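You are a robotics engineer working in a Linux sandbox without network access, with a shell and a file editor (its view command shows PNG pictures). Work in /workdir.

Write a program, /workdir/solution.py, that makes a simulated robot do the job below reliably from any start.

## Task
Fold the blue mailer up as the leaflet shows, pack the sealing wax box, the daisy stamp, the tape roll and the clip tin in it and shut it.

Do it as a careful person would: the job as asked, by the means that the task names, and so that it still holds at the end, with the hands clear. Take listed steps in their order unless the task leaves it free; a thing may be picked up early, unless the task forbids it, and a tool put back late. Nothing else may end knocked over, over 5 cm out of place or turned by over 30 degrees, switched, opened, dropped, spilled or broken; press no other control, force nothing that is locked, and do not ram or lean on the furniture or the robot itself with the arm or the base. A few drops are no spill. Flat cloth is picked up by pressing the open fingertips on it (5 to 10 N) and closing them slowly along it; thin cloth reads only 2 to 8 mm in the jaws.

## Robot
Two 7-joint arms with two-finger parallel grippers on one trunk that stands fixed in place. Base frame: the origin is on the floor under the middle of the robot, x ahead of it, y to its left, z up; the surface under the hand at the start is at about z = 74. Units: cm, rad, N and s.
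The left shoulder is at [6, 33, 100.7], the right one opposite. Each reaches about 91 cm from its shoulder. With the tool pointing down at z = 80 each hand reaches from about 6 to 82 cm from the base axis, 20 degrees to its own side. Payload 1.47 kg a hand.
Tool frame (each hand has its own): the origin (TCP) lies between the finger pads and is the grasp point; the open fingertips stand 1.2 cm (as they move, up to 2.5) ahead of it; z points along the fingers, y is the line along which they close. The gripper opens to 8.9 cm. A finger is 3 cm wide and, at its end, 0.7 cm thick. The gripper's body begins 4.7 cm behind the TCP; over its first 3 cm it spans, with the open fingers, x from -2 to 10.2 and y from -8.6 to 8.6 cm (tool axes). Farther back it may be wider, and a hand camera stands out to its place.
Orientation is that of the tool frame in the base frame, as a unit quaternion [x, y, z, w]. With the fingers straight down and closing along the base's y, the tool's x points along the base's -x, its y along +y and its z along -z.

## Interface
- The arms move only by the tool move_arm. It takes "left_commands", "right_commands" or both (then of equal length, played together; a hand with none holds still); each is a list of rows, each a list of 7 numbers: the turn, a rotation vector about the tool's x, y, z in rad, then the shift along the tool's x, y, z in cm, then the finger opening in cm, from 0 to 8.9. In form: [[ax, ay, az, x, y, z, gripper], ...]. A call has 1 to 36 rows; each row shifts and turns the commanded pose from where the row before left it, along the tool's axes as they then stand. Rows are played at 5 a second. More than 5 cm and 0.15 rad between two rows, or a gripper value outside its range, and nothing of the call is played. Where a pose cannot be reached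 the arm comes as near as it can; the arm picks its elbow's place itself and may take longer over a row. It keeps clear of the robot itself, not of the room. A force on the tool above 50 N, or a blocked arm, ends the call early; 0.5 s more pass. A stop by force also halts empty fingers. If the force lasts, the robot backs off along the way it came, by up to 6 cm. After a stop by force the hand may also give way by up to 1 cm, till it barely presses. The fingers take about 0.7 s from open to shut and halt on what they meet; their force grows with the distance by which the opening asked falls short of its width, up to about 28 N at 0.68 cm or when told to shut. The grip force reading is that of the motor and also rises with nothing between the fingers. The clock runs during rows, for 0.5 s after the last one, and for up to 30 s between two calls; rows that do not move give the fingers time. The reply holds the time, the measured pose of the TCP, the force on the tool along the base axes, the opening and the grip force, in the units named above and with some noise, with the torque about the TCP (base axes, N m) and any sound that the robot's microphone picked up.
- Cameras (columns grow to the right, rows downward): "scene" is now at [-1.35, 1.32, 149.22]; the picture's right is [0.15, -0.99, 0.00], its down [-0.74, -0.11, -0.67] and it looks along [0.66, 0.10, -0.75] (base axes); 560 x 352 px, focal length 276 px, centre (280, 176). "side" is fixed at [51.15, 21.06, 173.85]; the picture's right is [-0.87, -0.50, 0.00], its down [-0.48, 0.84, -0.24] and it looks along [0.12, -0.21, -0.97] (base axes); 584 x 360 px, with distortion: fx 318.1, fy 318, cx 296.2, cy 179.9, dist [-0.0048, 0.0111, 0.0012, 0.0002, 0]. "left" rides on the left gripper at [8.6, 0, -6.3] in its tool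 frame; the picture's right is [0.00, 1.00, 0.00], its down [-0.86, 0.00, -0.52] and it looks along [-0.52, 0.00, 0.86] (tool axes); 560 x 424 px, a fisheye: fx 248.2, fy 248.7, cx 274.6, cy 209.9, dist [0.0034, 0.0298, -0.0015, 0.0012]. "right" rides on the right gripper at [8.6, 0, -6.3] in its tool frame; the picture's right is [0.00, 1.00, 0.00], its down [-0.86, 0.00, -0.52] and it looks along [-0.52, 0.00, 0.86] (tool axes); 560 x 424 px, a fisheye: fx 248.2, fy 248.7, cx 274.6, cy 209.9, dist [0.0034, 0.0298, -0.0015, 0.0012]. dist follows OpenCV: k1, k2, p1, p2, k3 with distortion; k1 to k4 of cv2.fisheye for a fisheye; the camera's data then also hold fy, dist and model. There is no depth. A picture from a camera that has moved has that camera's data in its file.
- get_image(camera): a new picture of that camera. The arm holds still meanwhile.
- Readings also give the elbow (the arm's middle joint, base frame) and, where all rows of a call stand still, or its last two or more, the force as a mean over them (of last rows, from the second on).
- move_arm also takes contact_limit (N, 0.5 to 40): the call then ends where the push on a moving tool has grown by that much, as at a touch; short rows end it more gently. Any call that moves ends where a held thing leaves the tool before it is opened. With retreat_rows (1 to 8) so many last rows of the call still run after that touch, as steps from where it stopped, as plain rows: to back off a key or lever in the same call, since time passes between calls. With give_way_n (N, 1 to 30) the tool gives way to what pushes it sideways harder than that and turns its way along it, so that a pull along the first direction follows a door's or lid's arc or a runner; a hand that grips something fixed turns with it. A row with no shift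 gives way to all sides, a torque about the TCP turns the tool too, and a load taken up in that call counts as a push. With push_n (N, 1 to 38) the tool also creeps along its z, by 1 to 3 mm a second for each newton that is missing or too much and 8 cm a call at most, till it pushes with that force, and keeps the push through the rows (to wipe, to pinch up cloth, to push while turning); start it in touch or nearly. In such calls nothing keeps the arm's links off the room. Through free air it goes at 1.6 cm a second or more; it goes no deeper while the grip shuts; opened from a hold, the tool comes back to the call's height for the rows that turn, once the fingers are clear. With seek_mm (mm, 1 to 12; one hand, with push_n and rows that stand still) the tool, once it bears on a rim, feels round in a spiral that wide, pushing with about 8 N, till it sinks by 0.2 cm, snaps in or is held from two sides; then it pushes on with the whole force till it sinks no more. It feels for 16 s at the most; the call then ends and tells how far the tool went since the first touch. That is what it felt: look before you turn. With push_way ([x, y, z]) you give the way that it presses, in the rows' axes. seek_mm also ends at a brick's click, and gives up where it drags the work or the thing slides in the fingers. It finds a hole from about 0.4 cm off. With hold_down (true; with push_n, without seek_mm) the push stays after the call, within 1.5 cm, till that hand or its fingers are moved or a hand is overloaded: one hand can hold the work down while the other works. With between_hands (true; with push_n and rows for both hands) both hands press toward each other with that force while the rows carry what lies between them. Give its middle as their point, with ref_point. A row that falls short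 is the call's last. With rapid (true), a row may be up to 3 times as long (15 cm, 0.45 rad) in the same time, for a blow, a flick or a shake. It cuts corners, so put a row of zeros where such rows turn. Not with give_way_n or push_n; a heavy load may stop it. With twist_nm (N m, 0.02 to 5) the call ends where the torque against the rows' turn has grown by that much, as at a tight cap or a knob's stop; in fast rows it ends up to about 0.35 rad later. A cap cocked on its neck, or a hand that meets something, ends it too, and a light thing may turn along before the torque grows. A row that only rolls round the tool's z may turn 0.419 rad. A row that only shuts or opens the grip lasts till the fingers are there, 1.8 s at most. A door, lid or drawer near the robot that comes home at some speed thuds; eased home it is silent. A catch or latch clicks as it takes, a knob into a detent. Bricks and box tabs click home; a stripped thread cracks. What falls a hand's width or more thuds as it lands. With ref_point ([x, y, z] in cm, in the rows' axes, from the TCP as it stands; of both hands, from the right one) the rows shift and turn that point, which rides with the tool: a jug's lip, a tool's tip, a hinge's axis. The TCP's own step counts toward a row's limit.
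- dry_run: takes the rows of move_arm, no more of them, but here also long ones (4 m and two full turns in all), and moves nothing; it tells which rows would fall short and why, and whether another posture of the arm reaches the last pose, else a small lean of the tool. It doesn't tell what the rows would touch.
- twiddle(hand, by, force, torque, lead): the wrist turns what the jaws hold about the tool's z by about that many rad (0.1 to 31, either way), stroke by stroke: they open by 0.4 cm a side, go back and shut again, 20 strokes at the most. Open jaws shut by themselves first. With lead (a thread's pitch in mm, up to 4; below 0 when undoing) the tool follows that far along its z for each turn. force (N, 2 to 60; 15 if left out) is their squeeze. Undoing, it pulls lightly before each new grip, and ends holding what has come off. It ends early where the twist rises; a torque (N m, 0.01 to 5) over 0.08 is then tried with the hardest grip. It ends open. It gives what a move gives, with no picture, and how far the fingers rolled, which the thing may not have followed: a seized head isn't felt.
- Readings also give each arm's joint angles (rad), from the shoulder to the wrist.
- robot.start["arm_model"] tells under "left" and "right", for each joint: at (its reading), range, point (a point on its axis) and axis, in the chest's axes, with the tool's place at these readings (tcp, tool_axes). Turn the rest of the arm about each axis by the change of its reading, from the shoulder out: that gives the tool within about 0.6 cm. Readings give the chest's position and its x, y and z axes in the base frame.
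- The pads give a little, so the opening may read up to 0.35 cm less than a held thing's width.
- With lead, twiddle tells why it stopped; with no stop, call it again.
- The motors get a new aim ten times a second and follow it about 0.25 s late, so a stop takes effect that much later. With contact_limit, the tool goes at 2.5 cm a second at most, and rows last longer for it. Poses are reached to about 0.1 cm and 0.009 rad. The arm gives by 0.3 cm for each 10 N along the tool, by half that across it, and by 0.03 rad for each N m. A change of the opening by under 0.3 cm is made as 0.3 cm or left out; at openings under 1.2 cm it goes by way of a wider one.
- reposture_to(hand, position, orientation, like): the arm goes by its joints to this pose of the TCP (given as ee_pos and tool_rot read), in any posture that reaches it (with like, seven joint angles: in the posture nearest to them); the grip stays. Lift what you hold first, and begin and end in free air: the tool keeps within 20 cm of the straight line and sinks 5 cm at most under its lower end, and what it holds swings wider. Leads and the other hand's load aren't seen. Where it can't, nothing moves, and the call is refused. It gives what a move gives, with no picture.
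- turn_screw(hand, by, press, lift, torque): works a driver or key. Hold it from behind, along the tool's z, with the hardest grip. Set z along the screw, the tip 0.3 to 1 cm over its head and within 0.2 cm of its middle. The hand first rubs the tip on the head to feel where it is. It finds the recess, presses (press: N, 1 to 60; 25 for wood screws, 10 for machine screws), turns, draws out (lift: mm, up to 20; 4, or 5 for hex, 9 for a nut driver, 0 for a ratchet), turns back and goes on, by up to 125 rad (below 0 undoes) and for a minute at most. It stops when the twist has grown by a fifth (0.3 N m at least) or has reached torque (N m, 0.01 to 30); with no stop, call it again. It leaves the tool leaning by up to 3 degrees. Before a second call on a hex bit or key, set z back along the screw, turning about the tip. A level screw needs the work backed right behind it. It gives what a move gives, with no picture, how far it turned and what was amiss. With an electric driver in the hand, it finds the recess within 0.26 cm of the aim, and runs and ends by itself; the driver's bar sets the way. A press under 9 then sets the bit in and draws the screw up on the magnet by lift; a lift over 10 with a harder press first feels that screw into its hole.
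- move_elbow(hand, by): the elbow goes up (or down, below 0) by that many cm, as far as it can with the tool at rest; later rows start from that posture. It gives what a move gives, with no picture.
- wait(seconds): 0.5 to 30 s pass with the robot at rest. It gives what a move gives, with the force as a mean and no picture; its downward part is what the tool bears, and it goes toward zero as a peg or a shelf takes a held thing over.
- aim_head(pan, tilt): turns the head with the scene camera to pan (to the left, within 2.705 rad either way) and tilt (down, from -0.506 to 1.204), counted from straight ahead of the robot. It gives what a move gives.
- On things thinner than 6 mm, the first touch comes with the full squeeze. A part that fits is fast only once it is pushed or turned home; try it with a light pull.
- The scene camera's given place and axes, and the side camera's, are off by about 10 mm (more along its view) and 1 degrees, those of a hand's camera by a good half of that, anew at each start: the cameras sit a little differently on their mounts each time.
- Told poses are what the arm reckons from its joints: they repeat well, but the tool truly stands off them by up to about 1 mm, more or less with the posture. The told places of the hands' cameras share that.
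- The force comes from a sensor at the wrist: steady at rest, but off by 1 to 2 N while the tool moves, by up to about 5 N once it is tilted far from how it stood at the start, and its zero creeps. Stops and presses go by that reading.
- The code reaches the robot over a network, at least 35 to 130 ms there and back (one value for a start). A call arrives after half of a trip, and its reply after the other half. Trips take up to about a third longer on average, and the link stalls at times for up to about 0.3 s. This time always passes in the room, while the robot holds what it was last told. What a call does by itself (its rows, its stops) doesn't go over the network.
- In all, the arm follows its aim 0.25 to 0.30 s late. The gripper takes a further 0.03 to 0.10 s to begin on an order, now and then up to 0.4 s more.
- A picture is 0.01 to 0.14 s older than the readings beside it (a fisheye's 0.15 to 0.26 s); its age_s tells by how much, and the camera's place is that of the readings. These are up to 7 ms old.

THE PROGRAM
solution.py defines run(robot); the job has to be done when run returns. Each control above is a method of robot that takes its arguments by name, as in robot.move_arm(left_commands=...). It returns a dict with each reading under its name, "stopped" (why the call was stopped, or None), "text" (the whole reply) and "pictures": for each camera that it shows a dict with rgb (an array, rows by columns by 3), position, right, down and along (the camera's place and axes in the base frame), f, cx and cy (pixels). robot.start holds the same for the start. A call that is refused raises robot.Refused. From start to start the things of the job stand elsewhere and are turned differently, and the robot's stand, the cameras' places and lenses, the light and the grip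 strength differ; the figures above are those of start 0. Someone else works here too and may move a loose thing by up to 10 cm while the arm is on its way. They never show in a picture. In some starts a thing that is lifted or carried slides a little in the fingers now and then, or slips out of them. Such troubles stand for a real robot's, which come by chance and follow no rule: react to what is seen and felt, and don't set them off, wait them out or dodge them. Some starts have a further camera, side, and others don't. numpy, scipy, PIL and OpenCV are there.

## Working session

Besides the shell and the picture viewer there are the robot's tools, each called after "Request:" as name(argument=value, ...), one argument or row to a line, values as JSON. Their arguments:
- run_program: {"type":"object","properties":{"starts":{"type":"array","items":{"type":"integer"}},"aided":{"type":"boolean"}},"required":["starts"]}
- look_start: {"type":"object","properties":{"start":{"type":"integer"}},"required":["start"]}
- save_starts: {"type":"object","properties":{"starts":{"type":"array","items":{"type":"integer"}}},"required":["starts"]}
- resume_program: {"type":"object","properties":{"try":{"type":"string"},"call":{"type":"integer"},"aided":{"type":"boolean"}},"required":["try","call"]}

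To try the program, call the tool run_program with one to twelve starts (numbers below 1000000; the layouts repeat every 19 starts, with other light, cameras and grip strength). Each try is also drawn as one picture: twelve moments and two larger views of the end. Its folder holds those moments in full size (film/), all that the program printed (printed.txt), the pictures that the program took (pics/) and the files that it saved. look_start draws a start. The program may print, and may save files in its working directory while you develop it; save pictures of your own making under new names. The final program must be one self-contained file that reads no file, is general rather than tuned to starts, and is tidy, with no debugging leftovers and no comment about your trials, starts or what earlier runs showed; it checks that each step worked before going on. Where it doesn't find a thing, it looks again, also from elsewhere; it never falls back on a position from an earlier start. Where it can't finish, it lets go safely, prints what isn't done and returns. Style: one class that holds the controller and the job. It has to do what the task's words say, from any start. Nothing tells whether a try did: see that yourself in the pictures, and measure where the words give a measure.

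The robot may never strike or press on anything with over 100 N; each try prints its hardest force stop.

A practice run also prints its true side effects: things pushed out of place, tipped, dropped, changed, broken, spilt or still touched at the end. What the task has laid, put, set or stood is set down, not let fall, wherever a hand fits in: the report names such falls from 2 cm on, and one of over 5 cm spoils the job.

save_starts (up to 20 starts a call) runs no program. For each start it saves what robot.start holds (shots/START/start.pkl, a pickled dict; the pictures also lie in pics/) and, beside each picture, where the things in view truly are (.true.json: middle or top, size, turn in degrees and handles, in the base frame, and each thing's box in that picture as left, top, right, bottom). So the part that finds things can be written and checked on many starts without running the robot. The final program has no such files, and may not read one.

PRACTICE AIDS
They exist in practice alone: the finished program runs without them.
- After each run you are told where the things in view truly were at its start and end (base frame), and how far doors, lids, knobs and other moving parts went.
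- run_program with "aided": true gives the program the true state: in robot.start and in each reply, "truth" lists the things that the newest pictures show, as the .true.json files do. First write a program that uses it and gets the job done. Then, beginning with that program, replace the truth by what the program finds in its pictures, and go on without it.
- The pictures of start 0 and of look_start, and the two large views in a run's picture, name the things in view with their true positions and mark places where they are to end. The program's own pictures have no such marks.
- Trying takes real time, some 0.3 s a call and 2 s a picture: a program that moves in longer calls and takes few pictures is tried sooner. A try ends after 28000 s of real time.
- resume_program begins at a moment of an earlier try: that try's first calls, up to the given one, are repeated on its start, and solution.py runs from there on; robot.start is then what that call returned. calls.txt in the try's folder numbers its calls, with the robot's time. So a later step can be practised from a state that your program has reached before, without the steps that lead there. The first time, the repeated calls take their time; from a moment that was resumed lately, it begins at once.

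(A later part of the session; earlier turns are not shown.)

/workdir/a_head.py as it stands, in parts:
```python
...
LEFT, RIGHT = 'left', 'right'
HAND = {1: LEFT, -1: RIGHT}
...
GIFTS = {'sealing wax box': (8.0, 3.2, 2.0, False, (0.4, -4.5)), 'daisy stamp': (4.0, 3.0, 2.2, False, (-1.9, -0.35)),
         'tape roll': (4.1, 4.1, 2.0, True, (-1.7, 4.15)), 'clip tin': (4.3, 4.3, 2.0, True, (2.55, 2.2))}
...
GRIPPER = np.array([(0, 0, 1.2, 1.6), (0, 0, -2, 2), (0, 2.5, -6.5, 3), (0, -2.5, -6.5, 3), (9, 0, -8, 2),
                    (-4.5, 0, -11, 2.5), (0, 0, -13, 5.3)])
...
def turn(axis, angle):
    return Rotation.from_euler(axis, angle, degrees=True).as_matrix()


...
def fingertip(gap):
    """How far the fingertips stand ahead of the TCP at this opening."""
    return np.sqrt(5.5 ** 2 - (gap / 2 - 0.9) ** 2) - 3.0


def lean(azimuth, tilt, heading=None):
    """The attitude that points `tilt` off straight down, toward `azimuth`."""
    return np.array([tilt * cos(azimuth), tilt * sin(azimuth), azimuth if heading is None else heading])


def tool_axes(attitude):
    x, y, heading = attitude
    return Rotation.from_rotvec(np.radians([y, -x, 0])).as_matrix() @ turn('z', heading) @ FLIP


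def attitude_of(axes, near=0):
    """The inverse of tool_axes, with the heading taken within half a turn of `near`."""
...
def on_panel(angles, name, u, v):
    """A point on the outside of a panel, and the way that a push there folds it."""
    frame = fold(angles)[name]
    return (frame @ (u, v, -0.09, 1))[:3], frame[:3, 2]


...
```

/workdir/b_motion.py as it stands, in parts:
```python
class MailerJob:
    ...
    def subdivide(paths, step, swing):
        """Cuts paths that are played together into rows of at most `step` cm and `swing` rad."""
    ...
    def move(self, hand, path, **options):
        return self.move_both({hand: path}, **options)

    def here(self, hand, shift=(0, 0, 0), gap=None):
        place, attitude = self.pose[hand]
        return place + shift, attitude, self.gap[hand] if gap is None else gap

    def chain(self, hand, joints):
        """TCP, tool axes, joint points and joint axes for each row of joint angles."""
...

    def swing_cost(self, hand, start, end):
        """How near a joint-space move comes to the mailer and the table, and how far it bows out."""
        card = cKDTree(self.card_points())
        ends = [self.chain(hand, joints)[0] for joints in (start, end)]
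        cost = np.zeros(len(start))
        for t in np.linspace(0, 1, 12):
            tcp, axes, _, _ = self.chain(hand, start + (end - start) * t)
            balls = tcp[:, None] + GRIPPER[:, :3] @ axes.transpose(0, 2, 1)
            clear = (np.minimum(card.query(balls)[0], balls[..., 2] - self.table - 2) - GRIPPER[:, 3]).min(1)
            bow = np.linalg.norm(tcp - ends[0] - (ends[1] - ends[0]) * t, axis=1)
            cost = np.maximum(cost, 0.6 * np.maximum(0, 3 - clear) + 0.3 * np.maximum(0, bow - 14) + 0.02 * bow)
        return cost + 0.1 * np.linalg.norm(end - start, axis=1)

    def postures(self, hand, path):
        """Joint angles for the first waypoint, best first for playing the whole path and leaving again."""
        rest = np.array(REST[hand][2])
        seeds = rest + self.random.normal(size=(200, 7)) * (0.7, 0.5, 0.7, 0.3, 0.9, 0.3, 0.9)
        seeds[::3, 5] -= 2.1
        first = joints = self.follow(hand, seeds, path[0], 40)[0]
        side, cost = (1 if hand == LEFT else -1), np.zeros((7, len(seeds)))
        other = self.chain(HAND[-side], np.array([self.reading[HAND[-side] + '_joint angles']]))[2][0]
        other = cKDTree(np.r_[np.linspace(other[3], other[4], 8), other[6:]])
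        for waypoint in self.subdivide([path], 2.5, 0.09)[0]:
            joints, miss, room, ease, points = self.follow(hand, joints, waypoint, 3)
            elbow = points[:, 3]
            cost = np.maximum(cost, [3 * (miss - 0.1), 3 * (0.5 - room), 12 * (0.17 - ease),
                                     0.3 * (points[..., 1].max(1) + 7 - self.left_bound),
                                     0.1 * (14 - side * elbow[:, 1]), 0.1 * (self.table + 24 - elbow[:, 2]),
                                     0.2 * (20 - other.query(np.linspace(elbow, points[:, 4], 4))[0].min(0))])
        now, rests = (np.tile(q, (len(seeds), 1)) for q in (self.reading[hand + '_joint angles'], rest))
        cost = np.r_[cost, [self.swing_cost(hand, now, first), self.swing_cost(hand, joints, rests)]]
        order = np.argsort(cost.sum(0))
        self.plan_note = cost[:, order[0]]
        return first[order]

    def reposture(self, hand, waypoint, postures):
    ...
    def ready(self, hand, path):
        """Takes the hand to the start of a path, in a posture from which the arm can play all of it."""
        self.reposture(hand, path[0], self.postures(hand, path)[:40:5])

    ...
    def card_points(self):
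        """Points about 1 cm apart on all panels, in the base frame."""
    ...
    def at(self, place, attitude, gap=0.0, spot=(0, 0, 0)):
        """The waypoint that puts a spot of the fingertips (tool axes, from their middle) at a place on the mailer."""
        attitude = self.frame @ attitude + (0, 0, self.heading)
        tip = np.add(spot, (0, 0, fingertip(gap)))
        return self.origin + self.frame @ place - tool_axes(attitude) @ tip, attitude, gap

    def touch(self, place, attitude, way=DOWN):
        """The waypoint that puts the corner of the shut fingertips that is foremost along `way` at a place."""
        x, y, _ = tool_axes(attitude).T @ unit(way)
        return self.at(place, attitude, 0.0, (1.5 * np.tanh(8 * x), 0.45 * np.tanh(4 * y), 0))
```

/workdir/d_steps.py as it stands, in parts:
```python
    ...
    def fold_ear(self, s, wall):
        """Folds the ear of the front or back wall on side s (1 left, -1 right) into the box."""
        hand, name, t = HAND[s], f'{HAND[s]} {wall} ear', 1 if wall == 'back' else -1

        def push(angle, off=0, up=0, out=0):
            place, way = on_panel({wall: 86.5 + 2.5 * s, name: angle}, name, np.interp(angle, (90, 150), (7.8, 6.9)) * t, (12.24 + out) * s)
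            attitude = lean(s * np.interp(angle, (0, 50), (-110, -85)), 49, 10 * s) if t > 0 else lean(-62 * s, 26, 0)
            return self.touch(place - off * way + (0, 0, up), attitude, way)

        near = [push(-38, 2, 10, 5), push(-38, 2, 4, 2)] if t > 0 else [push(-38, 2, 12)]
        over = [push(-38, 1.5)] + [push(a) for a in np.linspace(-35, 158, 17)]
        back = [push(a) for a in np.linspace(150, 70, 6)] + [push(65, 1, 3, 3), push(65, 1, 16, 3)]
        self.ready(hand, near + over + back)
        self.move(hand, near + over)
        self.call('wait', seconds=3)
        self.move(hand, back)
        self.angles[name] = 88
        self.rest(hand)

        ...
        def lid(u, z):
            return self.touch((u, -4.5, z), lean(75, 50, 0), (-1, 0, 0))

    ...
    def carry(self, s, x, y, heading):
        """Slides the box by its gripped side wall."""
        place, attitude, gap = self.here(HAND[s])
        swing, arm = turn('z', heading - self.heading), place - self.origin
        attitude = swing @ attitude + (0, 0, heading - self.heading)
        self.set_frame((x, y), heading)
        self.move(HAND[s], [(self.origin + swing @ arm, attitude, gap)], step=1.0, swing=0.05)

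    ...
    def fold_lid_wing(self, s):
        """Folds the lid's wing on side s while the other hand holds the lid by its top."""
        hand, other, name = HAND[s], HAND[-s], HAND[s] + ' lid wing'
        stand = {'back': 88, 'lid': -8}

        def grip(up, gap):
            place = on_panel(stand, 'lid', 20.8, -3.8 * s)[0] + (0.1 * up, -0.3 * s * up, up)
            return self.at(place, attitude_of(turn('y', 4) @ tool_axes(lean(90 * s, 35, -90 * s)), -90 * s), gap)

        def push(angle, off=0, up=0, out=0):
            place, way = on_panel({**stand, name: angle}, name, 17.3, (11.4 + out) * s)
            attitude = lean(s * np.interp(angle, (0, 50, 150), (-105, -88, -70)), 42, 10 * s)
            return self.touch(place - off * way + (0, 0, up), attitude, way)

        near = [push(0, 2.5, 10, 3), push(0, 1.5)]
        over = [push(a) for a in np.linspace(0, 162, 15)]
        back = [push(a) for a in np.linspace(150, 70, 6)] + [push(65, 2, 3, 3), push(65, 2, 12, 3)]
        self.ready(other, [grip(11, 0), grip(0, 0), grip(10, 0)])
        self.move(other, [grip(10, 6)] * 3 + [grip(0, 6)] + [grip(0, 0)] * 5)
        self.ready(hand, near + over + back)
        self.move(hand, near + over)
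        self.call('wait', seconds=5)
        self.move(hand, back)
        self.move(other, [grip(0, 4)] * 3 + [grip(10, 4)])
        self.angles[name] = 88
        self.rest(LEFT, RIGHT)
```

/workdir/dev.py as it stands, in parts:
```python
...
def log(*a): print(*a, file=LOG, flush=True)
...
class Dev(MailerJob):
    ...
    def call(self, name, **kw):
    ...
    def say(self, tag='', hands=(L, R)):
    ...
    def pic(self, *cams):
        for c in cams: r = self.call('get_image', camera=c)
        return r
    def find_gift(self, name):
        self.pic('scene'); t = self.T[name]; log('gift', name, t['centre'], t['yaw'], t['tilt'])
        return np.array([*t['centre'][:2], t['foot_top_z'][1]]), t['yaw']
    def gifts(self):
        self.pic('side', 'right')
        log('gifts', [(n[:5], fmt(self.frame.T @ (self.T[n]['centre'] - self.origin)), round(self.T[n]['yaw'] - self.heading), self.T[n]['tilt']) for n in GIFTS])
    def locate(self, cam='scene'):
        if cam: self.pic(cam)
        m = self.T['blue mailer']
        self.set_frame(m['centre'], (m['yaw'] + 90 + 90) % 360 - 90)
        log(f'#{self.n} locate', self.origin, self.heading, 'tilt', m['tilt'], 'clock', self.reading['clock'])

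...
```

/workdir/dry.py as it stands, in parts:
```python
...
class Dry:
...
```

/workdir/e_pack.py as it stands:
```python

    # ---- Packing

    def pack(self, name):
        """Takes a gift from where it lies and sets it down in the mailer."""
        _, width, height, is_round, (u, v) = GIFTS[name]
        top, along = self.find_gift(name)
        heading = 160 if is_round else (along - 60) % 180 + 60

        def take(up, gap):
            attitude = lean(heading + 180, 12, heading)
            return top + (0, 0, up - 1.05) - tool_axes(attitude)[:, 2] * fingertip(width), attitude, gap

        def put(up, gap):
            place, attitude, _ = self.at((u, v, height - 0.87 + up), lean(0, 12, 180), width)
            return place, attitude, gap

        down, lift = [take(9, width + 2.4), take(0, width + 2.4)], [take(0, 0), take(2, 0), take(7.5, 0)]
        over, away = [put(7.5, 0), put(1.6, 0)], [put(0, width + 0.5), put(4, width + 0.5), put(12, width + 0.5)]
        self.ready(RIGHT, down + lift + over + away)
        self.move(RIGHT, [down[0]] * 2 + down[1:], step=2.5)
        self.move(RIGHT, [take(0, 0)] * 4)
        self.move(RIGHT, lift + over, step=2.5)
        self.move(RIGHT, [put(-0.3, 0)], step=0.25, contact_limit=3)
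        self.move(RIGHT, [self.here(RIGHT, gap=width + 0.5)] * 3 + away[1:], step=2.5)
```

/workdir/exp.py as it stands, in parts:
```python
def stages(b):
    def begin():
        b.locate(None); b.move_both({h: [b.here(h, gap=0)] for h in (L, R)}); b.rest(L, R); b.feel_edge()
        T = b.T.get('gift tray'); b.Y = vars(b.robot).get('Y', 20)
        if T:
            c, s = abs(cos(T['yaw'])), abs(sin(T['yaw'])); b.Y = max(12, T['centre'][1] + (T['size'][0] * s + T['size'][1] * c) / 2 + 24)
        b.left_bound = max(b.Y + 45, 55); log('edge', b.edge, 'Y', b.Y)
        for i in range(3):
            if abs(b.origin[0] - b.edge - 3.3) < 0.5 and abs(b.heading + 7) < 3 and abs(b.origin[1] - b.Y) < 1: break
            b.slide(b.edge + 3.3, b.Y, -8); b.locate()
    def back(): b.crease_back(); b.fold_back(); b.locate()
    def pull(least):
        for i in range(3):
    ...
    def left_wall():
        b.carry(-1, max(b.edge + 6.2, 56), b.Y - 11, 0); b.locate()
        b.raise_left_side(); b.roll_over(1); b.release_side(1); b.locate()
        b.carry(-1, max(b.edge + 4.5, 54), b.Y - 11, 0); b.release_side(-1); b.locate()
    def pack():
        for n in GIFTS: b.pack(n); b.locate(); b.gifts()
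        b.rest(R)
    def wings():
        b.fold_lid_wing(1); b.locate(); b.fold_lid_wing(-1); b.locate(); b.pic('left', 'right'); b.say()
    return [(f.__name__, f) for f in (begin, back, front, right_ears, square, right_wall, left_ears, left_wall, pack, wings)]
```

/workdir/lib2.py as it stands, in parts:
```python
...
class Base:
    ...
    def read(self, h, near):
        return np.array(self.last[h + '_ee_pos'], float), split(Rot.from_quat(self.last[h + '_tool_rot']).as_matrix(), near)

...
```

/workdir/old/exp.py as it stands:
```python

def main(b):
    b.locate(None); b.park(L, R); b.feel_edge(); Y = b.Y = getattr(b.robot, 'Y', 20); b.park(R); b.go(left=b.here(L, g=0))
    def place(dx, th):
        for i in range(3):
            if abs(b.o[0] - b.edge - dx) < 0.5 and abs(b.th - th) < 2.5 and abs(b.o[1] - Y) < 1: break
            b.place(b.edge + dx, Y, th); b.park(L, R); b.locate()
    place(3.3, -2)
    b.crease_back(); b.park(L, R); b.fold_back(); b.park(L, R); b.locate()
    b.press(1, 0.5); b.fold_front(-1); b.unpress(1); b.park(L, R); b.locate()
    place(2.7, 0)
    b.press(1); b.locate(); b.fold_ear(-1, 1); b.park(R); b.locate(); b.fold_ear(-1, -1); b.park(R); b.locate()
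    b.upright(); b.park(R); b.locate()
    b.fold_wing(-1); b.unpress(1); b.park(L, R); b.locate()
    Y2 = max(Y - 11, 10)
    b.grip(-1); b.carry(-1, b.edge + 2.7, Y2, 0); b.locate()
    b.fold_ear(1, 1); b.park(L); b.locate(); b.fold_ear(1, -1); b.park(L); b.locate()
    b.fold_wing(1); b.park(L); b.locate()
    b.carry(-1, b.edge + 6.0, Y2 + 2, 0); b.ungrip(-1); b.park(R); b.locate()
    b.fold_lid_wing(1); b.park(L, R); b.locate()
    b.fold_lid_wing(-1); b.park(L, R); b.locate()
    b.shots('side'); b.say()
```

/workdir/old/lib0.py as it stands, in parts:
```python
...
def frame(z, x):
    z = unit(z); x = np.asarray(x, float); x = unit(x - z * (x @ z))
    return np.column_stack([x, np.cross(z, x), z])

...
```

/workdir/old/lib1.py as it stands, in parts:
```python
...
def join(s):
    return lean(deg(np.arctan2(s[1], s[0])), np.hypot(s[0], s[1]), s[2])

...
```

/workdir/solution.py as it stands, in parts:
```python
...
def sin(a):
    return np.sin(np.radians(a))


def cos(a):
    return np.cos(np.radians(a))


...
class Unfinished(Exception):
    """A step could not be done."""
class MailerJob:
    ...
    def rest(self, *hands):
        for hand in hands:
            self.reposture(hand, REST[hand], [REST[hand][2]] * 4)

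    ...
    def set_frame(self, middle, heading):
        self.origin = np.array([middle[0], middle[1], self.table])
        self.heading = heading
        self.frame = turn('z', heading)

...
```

```bash
cd /workdir
python3 - <<'E'
s=open('b_motion.py').read()
a=s.index("    def swing_cost"); b=s.index("    def postures")
s=s[:a]+'''    def clearance(self, tcp, axes, gap):
        """How far the gripper stays from the mailer at each of these poses."""
        spheres = np.r_[GRIPPER, [(0, s * (gap / 2 + 3), -4, 1.8) for s in HAND]]
        balls = tcp[..., None, :] + spheres[:, :3] @ np.swapaxes(axes, -1, -2)
        return (cKDTree(self.card_points()).query(balls)[0] - spheres[:, 3]).min(-1)

    def swing_cost(self, hand, start, end):
        """How near a joint-space move comes to the mailer and the table, and how far it bows out."""
        t = np.linspace(0, 1, 12)[:, None, None]
        tcp, axes, _, _ = self.chain(hand, (start + (end - start) * t).reshape(-1, 7))
        tcp, axes = tcp.reshape(12, -1, 3), axes.reshape(12, -1, 3, 3)
        lowest = (tcp[..., 2:] + axes[..., 2, :] @ GRIPPER[:, :3].T - GRIPPER[:, 3]).min(-1)
        clear = np.minimum(self.clearance(tcp, axes, self.gap[hand]), lowest - self.table - 2)
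        bow = np.linalg.norm(tcp - tcp[0] - (tcp[-1] - tcp[0]) * t, axis=2)
        cost = 0.6 * np.maximum(0, 3 - clear) + 2 * np.maximum(0, 1 - clear) + 0.3 * np.maximum(0, bow - 14) + 0.02 * bow
        return cost.max(0) + 0.1 * np.linalg.norm(end - start, axis=1)

'''+s[b:]
s=s.replace('''        self.plan_note = cost[:, order[0]]
        return first[order]''','''        self.plan_note = cost[:, order[0]]
        return first[order][:40:5], cost.sum(0).min()''')
s=s.replace("self.postures(hand, path)[:40:5])","self.postures(hand, path)[0])")
s=s.replace('"""Joint angles for the first waypoint, best first for playing the whole path and leaving again."""','"""Joint angles for the first waypoint, best first for playing the whole path and leaving again, and their cost."""')
open('b_motion.py','w').write(s)
open('e_pack.py','w').write('''
    # ---- Packing

    def transfer(self, name, top, heading, tilt):
        """The stretches of the way on which a gift is taken, carried round the lid and put into the mailer."""
        _, width, height, _, (u, v) = GIFTS[name]
        attitude, inside = lean(heading + 180, tilt, heading), lean(0, min(tilt, 16), 180)
        grasp = top - (0, 0, 1.05) - tool_axes(attitude)[:, 2] * fingertip(width)
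        lies = self.frame.T @ (grasp - self.origin)
        lane = min(lies[1], -24) if lies[0] > -2 else min(lies[1], -17)

        def take(up, gap, aside=0):
            return grasp + self.frame @ (0, aside, up), attitude, gap

        def put(u, v, up, gap):
            return *self.at((u, v, height - 0.87 + up), inside, width)[:2], gap

        return {'reach': [take(12, width + 2.4), take(0, width + 2.4)],
                'lift': [take(3.5, 0), take(3.5, 0, lane - lies[1]), put(-2, lane, 4, 0)],
                'bring': [put(-2, -15.5, 7, 0), put(u, v, 7, 0), put(u, v, 1.6, 0)], 'lower': [put(u, v, -0.3, 0)],
                'leave': [put(u, v, 0, width + 0.5), put(u, v, 7, width + 0.5), put(-4, -22, 16, width + 0.5)]}

    def plan_transfer(self, name, top, along):
        """Picks the grasp that keeps the gripper clear of the lid and the arm at ease."""
        headings = np.arange(90, 271, 45) if GIFTS[name][3] else along % 180 + np.array([0, 180])
        plans = []
        for tilt in (12, 24):
            for heading in headings:
                way = self.transfer(name, top, heading, tilt)
                near = self.subdivide([way['reach'] + way['lift']], 2, 0.2)[0]
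                clear = self.clearance(np.array([w[0] for w in near]), np.array([tool_axes(w[1]) for w in near]), near[0][2])
                postures, cost = self.postures(RIGHT, sum(way.values(), []))
                plans.append((cost + 2 * max(0, 2 - clear.min()) + tilt / 24 + abs(heading - 180) / 360, heading, tilt, postures))
            if min(plan[0] for plan in plans) < 2:
                break
        log('plans', [(round(p[0], 1), round(p[1]), p[2]) for p in plans])
        return min(plans, key=lambda plan: plan[0])[1:]

    def pack(self, name):
        """Takes a gift from where it lies and sets it down in the mailer."""
        top, along = self.find_gift(name)
        heading, tilt, postures = self.plan_transfer(name, top, along)
        way = self.transfer(name, top, heading, tilt)
        self.reposture(RIGHT, way['reach'][0], postures)
        self.move(RIGHT, way['reach'][:1] + way['reach'], step=2.5)
        self.move(RIGHT, [self.here(RIGHT, gap=0)] * 4)
        self.move(RIGHT, way['lift'] + way['bring'], step=2.5)
        self.move(RIGHT, way['lower'], step=0.25, contact_limit=3)
        self.move(RIGHT, [self.here(RIGHT, gap=way['leave'][0][2])] * 3 + way['leave'][1:], step=2.5)
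''')
s=open('exp.py').read()
s=s.replace("left_wall, pack, wings)","left_wall, pack)")
open('exp.py','w').write(s)
E
./mk 042 pack
```

```text
runs/042_start12
```

Request:
resume_program(
  try="042_start12",
  call=122,
  aided=true,
)

```text
start 12: the program ran to its end; ended at 357 s after 28 calls; force stops 0; side effects: mailer on the floor; gift wax on the floor; gift tape is still touched; picture: runs/044_start12/film.png
truly, at the start (base frame, cm): blue mailer middle [59.0, 17.5, 74.1], turned -72.0 degrees; sealing wax box middle [56.3, -18.9, 75.4], turned 168.0 degrees; blue mailer inside top [59.4, 17.7, 74.2], turned -72.0 degrees; daisy stamp middle [67.8, -12.3, 75.5], turned 75.0 degrees; tape roll middle [66.7, -20.3, 75.4], turned 82.0 degrees; clip tin middle [56.9, -10.9, 75.4], turned 97.0 degrees; gift tray middle [61.3, -15.5, 74.6], turned 82.0 degrees; blue mailer front wall middle [51.0, 14.9, 74.1], turned to 0.0 degrees (shut 90.0, open 0.0); blue mailer left front ear middle [47.6, 25.7, 74.1], turned to -0.0 degrees (shut 90.0, open 0.0); blue mailer right front ear middle [54.6, 4.2, 74.1], turned to -0.0 degrees (shut 90.0, open 0.0); blue mailer left outer wall middle [55.3, 28.9, 74.1], turned to -0.0 degrees (shut 90.0, open 0.0); blue mailer right inner wall middle [64.6, 0.4, 74.1], turned to 0.0 degrees (shut 90.0, open 0.0); blue mailer left wall top middle [54.3, 31.8, 74.1], turned to 0.0 degrees (shut 90.0, open 0.0); blue mailer right wall top middle [63.7, 3.3, 74.1], turned to 0.0 degrees (shut 90.0, open 0.0); blue mailer right outer wall middle [62.7, 6.2, 74.1], turned to -0.0 degrees (shut 90.0, open 0.0); blue mailer left inner wall middle [53.4, 34.7, 74.1], turned to 0.0 degrees (shut 90.0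, open 0.0)
truly, at the end (base frame, cm): blue mailer middle [45.6, 28.4, 5.6], turned 170.0 degrees; sealing wax box middle [18.9, 33.8, 1.0], turned -22.0 degrees; daisy stamp middle [52.2, 8.1, 75.1], turned -179.0 degrees; tape roll middle [21.6, -12.3, 78.7], turned 82.0 degrees; clip tin middle [56.9, -10.9, 75.4], turned 97.0 degrees; gift tray middle [61.3, -15.5, 74.6], turned 82.0 degrees
truly, parts that move: blue mailer front wall turns from 90 (shut) to 0 (open) degrees: 0 at the start, 0 to 90.7 on the way, 90.7 at the end; blue mailer left front ear turns from 90 (shut) to 0 (open) degrees: -0 at the start, -0 to -0 on the way, -0 at the end; blue mailer right front ear turns from 90 (shut) to 0 (open) degrees: -0 at the start, -0 to 89.5 on the way, 89.5 at the end; blue mailer left outer wall turns from 90 (shut) to 0 (open) degrees: -0 at the start, -0 to -0 on the way, -0 at the end; blue mailer right inner wall turns from 90 (shut) to 0 (open) degrees: 0 at the start, 0 to 90.4 on the way, 90.4 at the end; blue mailer left wall top turns from 90 (shut) to 0 (open) degrees: 0 at the start, 0 to 0 on the way, 0 at the end; blue mailer right wall top turns from 90 (shut) to 0 (open) degrees: 0 at the start, 0 to 90.1 on the way, 90.1 at the end; blue mailer right outer wall turns from 90 (shut) to 0 (open) degrees: -0 at the start, -0 to 89.6 on the way, 89.6 at the end
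```

```bash
cd /workdir && ./lg | grep -v 'wait: ' | cut -c1-190
```

```text
== /workdir/runs/044_start12
== pack after call 122
gift sealing wax box [56.3, -18.9, 75.4] 168.0 0
plans [(np.float64(1.3), 168, 12), (np.float64(15.0), 348, 12)]
#124 pack ready r [0.1 0.1 0.2 2.2 -0.2 0.7 -2.5] off 0.0 cost [7.0 1.5 0.0 0.0 1.1 0.0 0.0 1.1 3.4] 
#125 pack: R[2.1 -27.6 1.6] F[0.3 0.3 -0.1] g5.64 | [0.0 0.0 0.1] y0 t0 Router 90, Rback ear 90, Rwall top 90, Rinner 90, Rfront ear 90, back 89, front 91, lid -16
#126 pack: R[2.2 -27.6 1.3] F[0.0 0.1 0.1] g3.17 | [0.0 0.0 0.1] y0 t0 
#127 pack: R[0.4 -4.5 2.7] F[0.2 0.1 -0.1] g3.17 | [0.0 0.0 0.1] y0 t0 Linner 92
#128 pack: R[0.4 -4.4 1.1] F[0.4 0.3 0.2] g3.17 | [0.0 0.0 0.1] y0 t0 
   !! stopped in row 8 (right hand): the force on the tool changed by as much as was asked; the commanded pose now lies on the row's line, as far along as the tool got []
#129 pack: R[-4.1 -22.0 17.1] F[0.1 0.3 -0.2] g3.72 | [-0.1 -0.2 0.1] y1 t0 
#130 locate [54.   8.5 74. ] 1.0 tilt 0 clock 311.7
gifts [('seali', '[0.4 -4.4 1.2]', -181, 0), ('daisy', '[13.4 -21.0 1.5]', 74, 0), ('tape ', '[12.2 -29.0 1.4]', 81, 0), ('clip ', '[2.6 -19.4 1.4]', 96, 0)]
gift daisy stamp [67.8, -12.3, 75.5] 75.0 0
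plans [(np.float64(5.6), 75, 12), (np.float64(22.8), 255, 12), (np.float64(12.1), 75, 24), (np.float64(22.5), 255, 24)]
#134 pack ready r [0.6 0.9 -0.3 0.9 0.1 1.5 -1.0] off 0.0 cost [13.2 1.5 0.0 0.0 1.1 0.0 0.0 2.0 3.4] 
#135 pack: R[13.5 -21.0 1.9] F[0.5 -0.3 -0.2] g5.44 | [0.0 0.0 0.1] y0 t0 
#136 pack: R[13.4 -21.0 1.6] F[0.4 -0.2 -0.2] g3.0 | [0.0 0.0 0.1] y0 t0 
#137 pack: R[-1.9 -0.4 2.8] F[0.0 0.2 -0.1] g3.0 | [-7.5 26.1 -70.3] y-94 t20 
   !! heard: thud, thud []
#138 pack: R[-1.9 -0.4 1.2] F[0.1 -0.0 0.8] g3.0 | [-8.1 20.0 -68.4] y-101 t80 
   !! stopped in row 8 (right hand): the force on the tool changed by as much as was asked; the commanded pose now lies on the row's line, as far along as the tool got []
#139 pack: R[-4.0 -22.0 17.3] F[-0.1 0.3 -0.4] g3.48 | [-8.1 20.0 -68.4] y-101 t80 
#140 locate [45.6 28.4 74. ] 260.0 tilt 80 clock 333.3
gifts [('seali', '[-0.7 -27.2 -73.0]', -282, 180), ('daisy', '[18.8 10.0 1.1]', -439, 0), ('tape ', '[44.3 29.2 1.4]', -178, 0), ('clip ', '[36.7 18.0 1.4]', -163, 0)]
gift tape roll [66.7, -20.3, 75.4] 82.0 0
plans [(np.float64(92.2), 90, 12), (np.float64(89.5), 135, 12), (np.float64(48.4), 180, 12), (np.float64(34.8), 225, 12), (np.float64(35.9), 270, 12), (np.float64(93.8), 90, 24), (np.float64
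#144 pack ready r [-0.1 0.5 0.4 1.7 -0.0 0.8 2.6] off 0.0 cost [30.3 1.5 1.7 0.0 1.0 0.0 1.1 0.5 8.6] 
#145 pack: R[44.4 29.3 1.8] F[-0.6 -0.1 0.0] g6.48 | [0.0 0.0 -68.4] y0 t80 
#146 pack: R[44.3 29.3 1.4] F[-0.5 0.0 0.1] g4.0 | [0.0 0.0 -68.4] y0 t80 
#147 pack: R[44.2 -16.6 4.7] F[-0.4 -0.2 -0.3] g4.0 | [0.0 0.0 -68.4] y0 t80 
   !! right hand out of reach, approached as far as the arm can: row 22 (row 22: the arm would meet the robot's body; short by 2.3 cm and 0.0 rad) ['[-0.1 -0.4 -0.0 2.2 -0.0 1.3 -0.1]', '[0.
STOP an arm was stopped or fell short
#147 STOP: L[-6.9 -4.9 27.5] F[-0.3 0.2 -0.2] g2.44 R[44.2 -16.6 4.7] F[-0.4 -0.2 -0.3] g4.0 | [0.0 0.0 -68.4] y0 t80 
```

```bash
cd /workdir && ls runs/044_start12/film; sed -n 132,140p runs/044_start12/calls.txt; python3 - <<'E'
import cv2,glob,numpy as np
fs=sorted(glob.glob('runs/044_start12/film/*.png'))[3:9]
ims=[cv2.imread(f) for f in fs]; print(ims[0].shape)
h,w=ims[0].shape[:2]
ims=[cv2.resize(i[int(h*.15):int(h*.75),int(w*.3):int(w*.75)],None,fx=1.5,fy=1.5) for i in ims]
cv2.imwrite('tmp/a.png',np.vstack([np.hstack(ims[:3]),np.hstack(ims[3:])]))
E
```

```text
00_293s.png
01_293s.png
02_293s.png
03_312s.png
04_312s.png
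05_312s.png
06_330s.png
07_333s.png
08_334s.png
09_357s.png
10_357s.png
11_357s.png
132 312.0 s get_image
133 312.1 s get_image
134 316.3 s reposture_to
135 318.4 s move_arm
136 320.0 s move_arm
137 327.1 s move_arm
138 329.5 s move_arm
139 333.3 s move_arm
140 333.4 s get_image
(400, 640, 3)
```

View /workdir/tmp/a.png

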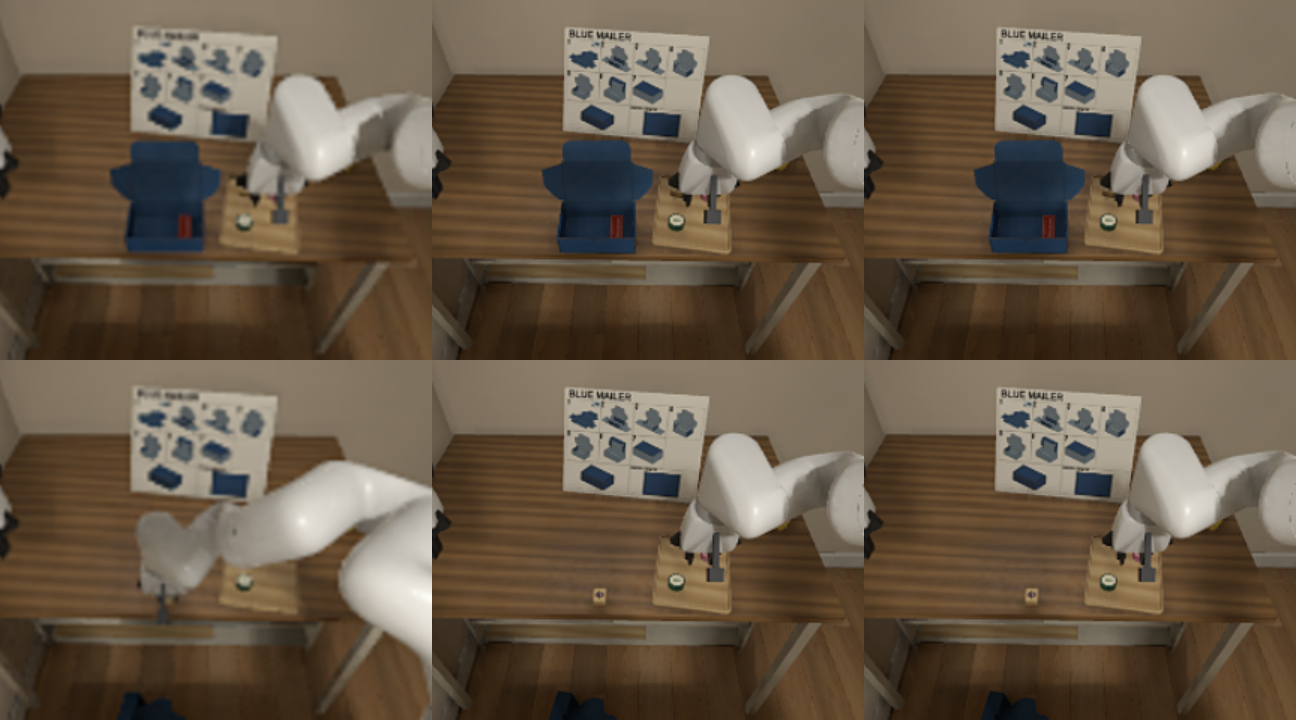

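```bash
cd /workdir && python3 - <<'E'
s=open('e_pack.py').read()
a=s.index("        lies = self"); b=s.index("        def take")
s=s[:a]+'''        lies = self.frame.T @ (grasp - self.origin)
        lane = min(lies[1], -29 if lies[0] > -2 else -22)

'''+s[b:]
a=s.index("    def plan_transfer"); b=s.index("    def pack(")
s=s[:a]+'''    def plan_transfer(self, name, top, along):
        """Picks the grasp that keeps the gripper clear of the lid and the arm at ease."""
        headings = np.arange(90, 226, 45) if GIFTS[name][3] else along % 180 + np.array([-180, 0, 180])
        plans = []
        for tilt in (12, 24) if GIFTS[name][3] else (12, 3, 24, -10):
            for heading in headings:
                way = self.transfer(name, top, heading, tilt)
                near = self.subdivide([way['reach'] + way['lift']], 2, 0.2)[0]
                clear = self.clearance(np.array([w[0] for w in near]), np.array([tool_axes(w[1]) for w in near]), near[0][2]).min()
                if clear > 0.5:
                    postures, cost = self.postures(RIGHT, sum(way.values(), []))
                    plans.append((cost + max(0, 2.5 - clear) + abs(tilt - 12) / 24 + abs(heading - 180) / 360, heading, tilt, postures, clear, self.plan_note))
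            if plans and min(plan[0] for plan in plans) < 2.5:
                break
        self.best = min(plans, key=lambda plan: plan[0]) if plans else None
        if not plans or min(plan[0] for plan in plans) > 8:
            raise Unfinished(f'there is no way to take the {name}')
        return min(plans, key=lambda plan: plan[0])[1:4]

'''+s[b:]
s=s.replace("lean(0, min(tilt, 16), 180)","lean(0, np.clip(tilt, 0, 16), 180)")
s=s.replace("        way = self.transfer(name, top, heading, tilt)\n        self.reposture","        way = self.transfer(name, top, heading, tilt)\n        self.plan_note = self.best[5]; log('plan', self.best[:3], self.best[4])\n        self.reposture")
open('e_pack.py','w').write(s)
open('packtest.py','w').write('''
import os; os.environ['OMP_NUM_THREADS']='1'
import runpy,numpy as np,sys
from dry import Dry
os.makedirs('tmp/pk',exist_ok=True); os.chdir('tmp/pk'); S=runpy.run_path('/workdir/solution.py')
def go(i):
    r=np.random.default_rng(i); edge=r.uniform(46,52); yaw=r.uniform(-180,180); c=np.array([r.uniform(61,72),r.uniform(-26,-8)])
    if i<len(K): c,yaw=np.array(K[i][:2]),K[i][2]
    a=np.radians(yaw); T=c[1]+9.5*abs(np.sin(a))+12*abs(np.cos(a))
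    if T>3: c[1]-=T-3; T=3
    b=S['Dev'](Dry(edge,20)); b.rest('left','right'); b.angles={'back':89,'lid':-8,'front':90}
    for h in ('left','right'):
        for k in ('front ear','back ear','wall','wall top','inner wall'): b.angles[h+' '+k]=90
    b.set_frame((edge+5.5,min(T+19,max(T+14,15))),0); b.left_bound=70; out=f'{i} c{c.round()} yaw {yaw:.0f} T {T:.0f} e {edge:.0f}: '
    M=np.array([[np.cos(a),-np.sin(a)],[np.sin(a),np.cos(a)]])
    for n,p,y in zip(S['GIFTS'],((-4,4.5),(4,-6),(-4,-6),(4,5)),(86,-7,0,0)):
        try: b.plan_transfer(n,np.array([*(c+M@p),76.4]),yaw+y)
        except S['Unfinished']: out+='FAIL '
        if b.best and b.best[0]>2.5: out+=f"{n[:5]} {(c+M@p).round()} cost {b.best[0]:.1f} h{b.best[1]:.0f} t{b.best[2]} cl{b.best[4]:.1f} {b.best[5].round(1)} | "
    return out
K=[(71.8,-14.1,-174),(63.4,-15.7,-163),(68.4,-13.4,-90),(68.6,-12.4,-7),(63.5,-17.5,0),(66.4,-26.2,-75),(63.8,-10.2,-90),(61.3,-15.5,82),(72,-10.8,-110),(67.4,-16.3,-86),(62.1,-12.6,-168),(64.1,-8.5,77)]
from multiprocessing import Pool
with Pool(2) as P: print('\\n'.join(P.map(go,range(24),1)))
''')
E
./mk; time python3 packtest.py
```

```text
0 c[ 72. -14.] yaw -174 T -1 e 50: seali [ 76. -18.] cost 2.7 h-88 t24 cl12.0 [0.  0.  0.9 0.  0.  0.  0.  0.3 0.3] | 
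1 c[ 63. -16.] yaw -163 T -1 e 49: 
2 c[ 68. -13.] yaw -90 T -4 e 48: 
3 c[ 69. -12.] yaw -7 T 1 e 47: 
4 c[ 64. -18.] yaw 0 T -6 e 52: 
5 c[ 66. -26.] yaw -75 T -14 e 51: 
6 c[ 64. -10.] yaw -90 T -1 e 49: 
7 c[ 61. -16.] yaw 82 T -4 e 50: 
8 c[ 72. -11.] yaw -110 T 2 e 48: 
9 c[ 67. -16.] yaw -86 T -6 e 51: 
10 c[ 62. -13.] yaw -168 T 1 e 52: 
11 c[64. -9.] yaw 77 T 3 e 47: 
12 c[ 63. -23.] yaw 161 T -8 e 48: 
13 c[ 70. -21.] yaw 128 T -6 e 51: 
14 c[ 69. -12.] yaw -50 T 3 e 51: 
15 c[ 65. -25.] yaw 114 T -12 e 50: 
16 c[ 62. -20.] yaw -25 T -5 e 49: 
17 c[ 67. -19.] yaw -122 T -5 e 51: 
18 c[ 64. -25.] yaw 78 T -13 e 48: 
19 c[ 64. -25.] yaw 153 T -10 e 49: 
20 c[ 62. -17.] yaw -14 T -3 e 48: 
21 c[ 69. -24.] yaw 38 T -9 e 51: 
22 c[ 62. -14.] yaw -108 T -1 e 48: 
23 c[ 62. -24.] yaw 51 T -9 e 50: 
real	1m9.636s
user	2m13.783s
sys	0m0.753s
```

```bash
cd /workdir && ./mk 042 pack
```

```text
runs/042_start12
```

Request:
resume_program(
  try="042_start12",
  call=122,
  aided=true,
)

```text
start 12: the program ran to its end; ended at 380 s after 41 calls; force stops 0; side effects: none; picture: runs/045_start12/film.png
truly, at the start (base frame, cm): blue mailer middle [59.0, 17.5, 74.1], turned -72.0 degrees; sealing wax box middle [56.3, -18.9, 75.4], turned 168.0 degrees; blue mailer inside top [59.4, 17.7, 74.2], turned -72.0 degrees; daisy stamp middle [67.8, -12.3, 75.5], turned 75.0 degrees; tape roll middle [66.7, -20.3, 75.4], turned 82.0 degrees; clip tin middle [56.9, -10.9, 75.4], turned 97.0 degrees; gift tray middle [61.3, -15.5, 74.6], turned 82.0 degrees; blue mailer front wall middle [51.0, 14.9, 74.1], turned to 0.0 degrees (shut 90.0, open 0.0); blue mailer left front ear middle [47.6, 25.7, 74.1], turned to -0.0 degrees (shut 90.0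, open 0.0); blue mailer right front ear middle [54.6, 4.2, 74.1], turned to -0.0 degrees (shut 90.0, open 0.0); blue mailer left outer wall middle [55.3, 28.9, 74.1], turned to -0.0 degrees (shut 90.0, open 0.0); blue mailer right inner wall middle [64.6, 0.4, 74.1], turned to 0.0 degrees (shut 90.0, open 0.0); blue mailer left wall top middle [54.3, 31.8, 74.1], turned to 0.0 degrees (shut 90.0, open 0.0); blue mailer right wall top middle [63.7, 3.3, 74.1], turned to 0.0 degrees (shut 90.0, open 0.0); blue mailer right outer wall middle [62.7, 6.2, 74.1], turned to -0.0 degrees (shut 90.0, open 0.0); blue mailer left inner wall middle [53.4, 34.7, 74.1], turned to 0.0 degrees (shut 90.0, open 0.0)
truly, at the end (base frame, cm): blue mailer middle [54.0, 8.4, 74.1], turned -90.0 degrees; sealing wax box middle [54.6, 3.9, 75.2], turned -179.0 degrees; blue mailer inside top [54.4, 8.5, 74.2], turned -90.0 degrees; daisy stamp middle [52.1, 7.7, 75.3], turned -179.0 degrees; tape roll middle [52.3, 12.6, 75.2], turned 80.0 degrees; clip tin middle [56.6, 10.5, 75.2], turned 98.0 degrees; blue mailer right lid wing middle [61.4, -1.9, 85.2], turned to -1.1 degrees (shut 90.0, open 0.0); blue mailer right wall top middle [54.1, -0.4, 79.8], turned to 90.1 degrees (shut 90.0, open 0.0); blue mailer tuck flap middle [63.5, 8.5, 92.7], turned to -0.0 degrees (shut 90.0, open 0.0); blue mailer right front ear middle [51.0, -0.4, 76.8], turned to 89.5 degrees (shut 90.0, open 0.0); blue mailer right outer wall middle [54.1, -0.7, 77.0], turned to 89.6 degrees (shut 90.0, open 0.0); blue mailer right inner wall middle [54.1, -0.2, 77.0], turned to 90.4 degrees (shut 90.0, open 0.0); blue mailer lid middle [61.2, 8.5, 85.1], turned to -15.9 degrees (shut 90.0, open 0.0); blue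 mailer right back ear middle [57.2, -0.4, 76.8], turned to 89.5 degrees (shut 90.0, open 0.0); blue mailer left lid wing middle [61.2, 18.9, 85.2], turned to 0.0 degrees (shut 90.0, open 0.0); blue mailer front wall middle [48.4, 8.4, 76.9], turned to 90.6 degrees (shut 90.0, open 0.0)
truly, parts that move: blue mailer front wall turns from 90 (shut) to 0 (open) degrees: 0 at the start, 0 to 90.7 on the way, 90.6 at the end; blue mailer left front ear turns from 90 (shut) to 0 (open) degrees: -0 at the start, -0 to -0 on the way, -0 at the end; blue mailer right front ear turns from 90 (shut) to 0 (open) degrees: -0 at the start, -0 to 89.5 on the way, 89.5 at the end; blue mailer left outer wall turns from 90 (shut) to 0 (open) degrees: -0 at the start, -0 to 89.6 on the way, 89.6 at the end; blue mailer right inner wall turns from 90 (shut) to 0 (open) degrees: 0 at the start, 0 to 90.4 on the way, 90.4 at the end; blue mailer left wall top turns from 90 (shut) to 0 (open) degrees: 0 at the start, 0 to 88 on the way, 88 at the end; blue mailer right wall top turns from 90 (shut) to 0 (open) degrees: 0 at the start, 0 to 90.1 on the way, 90.1 at the end; blue mailer right outer wall turns from 90 (shut) to 0 (open) degrees: -0 at the start, -0 to 89.6 on the way, 89.6 at the end
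```

```bash
cd /workdir && ./lg | grep -v 'wait: \|stopped in row\|^gift ' | cut -c1-190
```

```text
== /workdir/runs/045_start12
== pack after call 122
plan (np.float64(0.8402151013305709), np.float64(168.0), 12) 7.868675708326893
#124 pack ready r [0.0 0.1 0.3 2.2 -0.2 0.7 -2.5] off 0.1 cost [0.0 0.2 0.0 0.0 0.0 0.0 0.0 0.3 0.3] 
#125 pack: R[2.1 -27.6 1.6] F[-0.1 0.1 -0.1] g5.56 | [0.0 0.0 0.1] y0 t0 Router 90, Rback ear 90, Rwall top 90, Rinner 90, Rfront ear 90, back 89, front 91, lid -16
#126 pack: R[2.2 -27.6 1.3] F[0.2 0.3 0.0] g3.17 | [0.0 0.0 0.1] y0 t0 
#127 pack: R[0.4 -4.5 2.8] F[-0.1 0.2 -0.7] g3.17 | [0.0 0.0 0.1] y0 t0 Linner 92
#128 pack: R[0.5 -4.4 1.1] F[0.3 0.2 0.3] g3.17 | [0.0 0.0 0.1] y0 t0 
#129 pack: R[-4.0 -22.0 17.2] F[0.1 0.3 -0.3] g3.72 | [-0.1 -0.2 0.1] y0 t0 
#130 locate [54.   8.5 74. ] 0.0 tilt 0 clock 313.2
gifts [('seali', '[0.6 -4.5 1.2]', 179, 0), ('daisy', '[13.8 -20.9 1.5]', 75, 0), ('tape ', '[12.7 -28.8 1.4]', 82, 0), ('clip ', '[2.9 -19.4 1.4]', 97, 0)]
plan (np.float64(1.1599296504872187), np.float64(75.0), 12) 2.8909792104344865
#134 pack ready r [0.4 0.9 -0.0 0.9 -0.2 1.5 -0.9] off 0.0 cost [0.0 0.2 0.0 0.0 0.0 0.0 0.0 0.3 0.3] 
#135 pack: R[13.8 -20.8 1.8] F[0.2 -0.3 -0.2] g5.44 | [0.0 0.0 0.1] y0 t0 
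#136 pack: R[13.8 -20.8 1.6] F[0.0 -0.1 0.0] g3.0 | [0.0 0.0 0.1] y0 t0 
#137 pack: R[-1.9 -0.3 3.0] F[0.2 0.2 0.0] g3.0 | [0.0 0.0 0.1] y0 t0 Lwall top 88, Louter 90
#138 pack: R[-1.9 -0.4 1.5] F[-0.1 0.1 0.3] g3.0 | [0.0 -0.1 0.1] y0 t0 
#139 pack: R[-4.0 -21.9 17.3] F[0.0 0.0 0.0] g3.48 | [0.0 -0.1 0.1] y0 t0 
#140 locate [54.   8.4 74. ] 0.0 tilt 0 clock 335.4
gifts [('seali', '[0.6 -4.5 1.2]', -179, 0), ('daisy', '[-1.9 -0.3 1.3]', 180, 0), ('tape ', '[12.7 -28.7 1.4]', 82, 0), ('clip ', '[2.9 -19.3 1.4]', 97, 0)]
plan (np.float64(0.7717627626604897), np.int64(180), 12) 8.170683124572552
#144 pack ready r [-0.3 0.5 0.6 1.8 -0.4 0.8 -2.6] off 0.0 cost [0.0 0.3 0.0 0.0 0.0 0.0 0.0 0.1 0.3] 
#145 pack: R[12.7 -28.8 1.7] F[0.1 0.2 -0.3] g6.48 | [0.0 0.0 0.1] y0 t0 
#146 pack: R[12.8 -28.8 1.5] F[0.2 0.0 2.2] g4.15 | [0.0 0.0 0.1] y0 t0 
#147 pack: R[-1.6 4.1 2.8] F[-0.1 0.4 -0.3] g4.15 | [0.0 0.0 0.1] y0 t0 Lback ear 90
#148 pack: R[-1.6 4.2 1.7] F[-0.1 0.0 0.3] g4.15 | [0.0 0.0 0.1] y0 t0 
#149 pack: R[-4.0 -22.0 17.2] F[-0.1 0.1 -0.5] g4.56 | [0.0 0.0 0.1] y0 t0 
#150 locate [54.   8.4 74. ] 0.0 tilt 0 clock 356.9
gifts [('seali', '[0.6 -4.5 1.2]', -179, 0), ('daisy', '[-1.9 -0.7 1.3]', -179, 0), ('tape ', '[-1.7 4.2 1.2]', 80, 0), ('clip ', '[2.9 -19.3 1.4]', 97, 0)]
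plan (np.float64(0.6636224672583009), np.int64(180), 12) 2.4598640554872073
#154 pack ready r [0.1 0.2 0.4 2.0 -0.3 0.7 -2.5] off 0.0 cost [0.0 0.2 0.0 0.0 0.0 0.0 0.0 0.1 0.3] 
#155 pack: R[2.8 -19.5 1.8] F[0.0 0.2 0.0] g6.65 | [0.0 0.0 0.1] y0 t0 
#156 pack: R[2.9 -19.5 1.4] F[-0.1 0.3 -0.2] g4.28 | [0.0 0.0 0.1] y0 t0 
#157 pack: R[2.6 2.1 2.6] F[0.0 0.4 -0.4] g4.28 | [0.0 0.0 0.1] y0 t0 
#158 pack: R[2.6 2.1 1.2] F[0.2 0.2 0.3] g4.28 | [0.0 0.0 0.1] y0 t0 
#159 pack: R[-4.0 -22.0 17.2] F[0.3 0.2 0.0] g4.84 | [0.0 0.0 0.1] y0 t0 
#160 locate [54.   8.4 74. ] 0.0 tilt 0 clock 375.8
gifts [('seali', '[0.6 -4.5 1.2]', -179, 0), ('daisy', '[-1.9 -0.7 1.3]', -179, 0), ('tape ', '[-1.7 4.2 1.2]', 80, 0), ('clip ', '[2.6 2.1 1.2]', 98, 0)]
```

```bash
cd /workdir
cat > f_shut.py <<'E'

    # ---- Shutting

    def on_tuck(self, lid, tuck, off=0):
        """The right fingertips against the outside of the tuck flap, at these angles of lid and flap."""
        place, way = on_panel({'back': 90, 'lid': lid, 'tuck': tuck}, 'tuck', 25.2, -1.5)
        azimuth, tilt = (np.interp(lid + tuck, (20, 90, 140, 172), values) for values in ((80, 25, 20, 20), (50, 22, 30, 20)))
        return self.touch(place - off * way, lean(azimuth, tilt, np.interp(lid + tuck, (20, 90), (0, 20))), way)

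    def shut(self):
        """Brings the lid down, bends the tuck flap over the front wall, guides it in behind it and presses the lid home."""
        def stop(u, z):
            return self.touch((u, 0, z), lean(-110, 25, 0), (-1, 0, 0))

        def on_lid(z):
            return self.touch((-3.2, -1.5, z), lean(20, 20))

        start = self.angles['lid'] - 12
        place, attitude, gap = behind = self.on_tuck(start, 0, 1)
        down = [(place + (0, 0, 8), attitude, gap), behind] + [self.on_tuck(lid, 0) for lid in np.linspace(start, 88, 12)]
        bend = [self.on_tuck(*angles) for angles in ((88, 15), (87, 30), (85.5, 45), (83, 60), (78, 75), (71, 85), (64, 92),
                                                     (58, 99), (57, 108), (63, 108), (68, 105))]
        press = [self.on_tuck(66, 103, 1.5), self.touch((-6.5, -1.5, 14), lean(20, 20)), on_lid(14), on_lid(10)]
        self.ready(RIGHT, down + bend + press + [on_lid(5), on_lid(20)])
        self.move(RIGHT, down)
        self.angles['lid'] = 88
        self.ready(LEFT, [stop(8, 16), stop(8, 3.5), stop(5.4, 3.5)])
        self.move(LEFT, [stop(7, 3.5)])
        self.move(LEFT, [stop(5.4, 3.5)], step=0.4)
        self.set_frame(self.origin + self.frame @ (-0.3, 0, 0), self.heading)
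        for waypoint in bend:
            self.move(RIGHT, [(waypoint[0] + self.frame @ (-0.3, 0, 0), *waypoint[1:])], step=0.6)
        self.move(RIGHT, press, step=1.5)
        self.move(RIGHT, [on_lid(5)], step=0.3, contact_limit=7)
        self.move(RIGHT, [on_lid(8), on_lid(20)], step=1.5)
        self.move(LEFT, [stop(8, 3.5), stop(8, 16)], step=2)
        self.rest(LEFT, RIGHT)
E
sed -i 's/e_pack.py dev.py/e_pack.py f_shut.py dev.py/' mk
python3 - <<'E'
s=open('exp.py').read()
s=s.replace("b.locate(); b.pic('left', 'right'); b.say()","b.locate()\n    def shut():\n        b.pic('side'); b.angles['lid'] = b.T['blue mailer lid']['now']; b.shut(); b.locate(); b.pic('side', 'right'); b.say(); b.gifts()")
s=s.replace("left_wall, pack)","left_wall, pack, wings, shut)")
s=s.replace("b.carry(-1, max(b.edge + 4.5, 54), b.Y - 11, 0)","b.carry(-1, b.edge + 5.5, min(b.Y - 5, max(b.Y - 10, 15)), 0)")
open('exp.py','w').write(s)
import pickle,base64,numpy as np
n,st=pickle.loads(base64.b64decode(open('runs/045_start12/state_pack.txt').read()))
st.update(n=163,gap={'left':2.5,'right':4.8},origin=np.array([54,8.4,74.])); del st['pose']
open('runs/045_start12/state_wings.txt','wb').write(base64.b64encode(pickle.dumps(('wings',st))))
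s=open('d_steps.py').read()
s=s.replace("stand = {'back': 88, 'lid': -8}","stand = {'back': 89, 'lid': -12}")
s=s.replace("        self.ready(hand, near + over + back)\n        self.move(hand, near + over)\n        self.call('wait', seconds=5)\n        self.move(hand, back)\n        self.move(other","        self.ready(hand, near + over + back)\n        self.move(hand, near + over)\n        self.call('wait', seconds=5)\n        self.move(hand, back)\n        self.move(other")
s=s.replace("attitude_of(turn('y', 4) @","attitude_of(turn('y', 13) @")
s=s.replace("+ (0.1 * up, -0.3 * s * up, up)","+ (0.23 * up - 0.09, -0.3 * s * up, up)")
open('d_steps.py','w').write(s)
E
tail -2 runs/045_start12/calls.txt; ./mk 045 wings
```

```text
162 376.1 s get_image
163 379.9 s reposture_to
runs/045_start12
```

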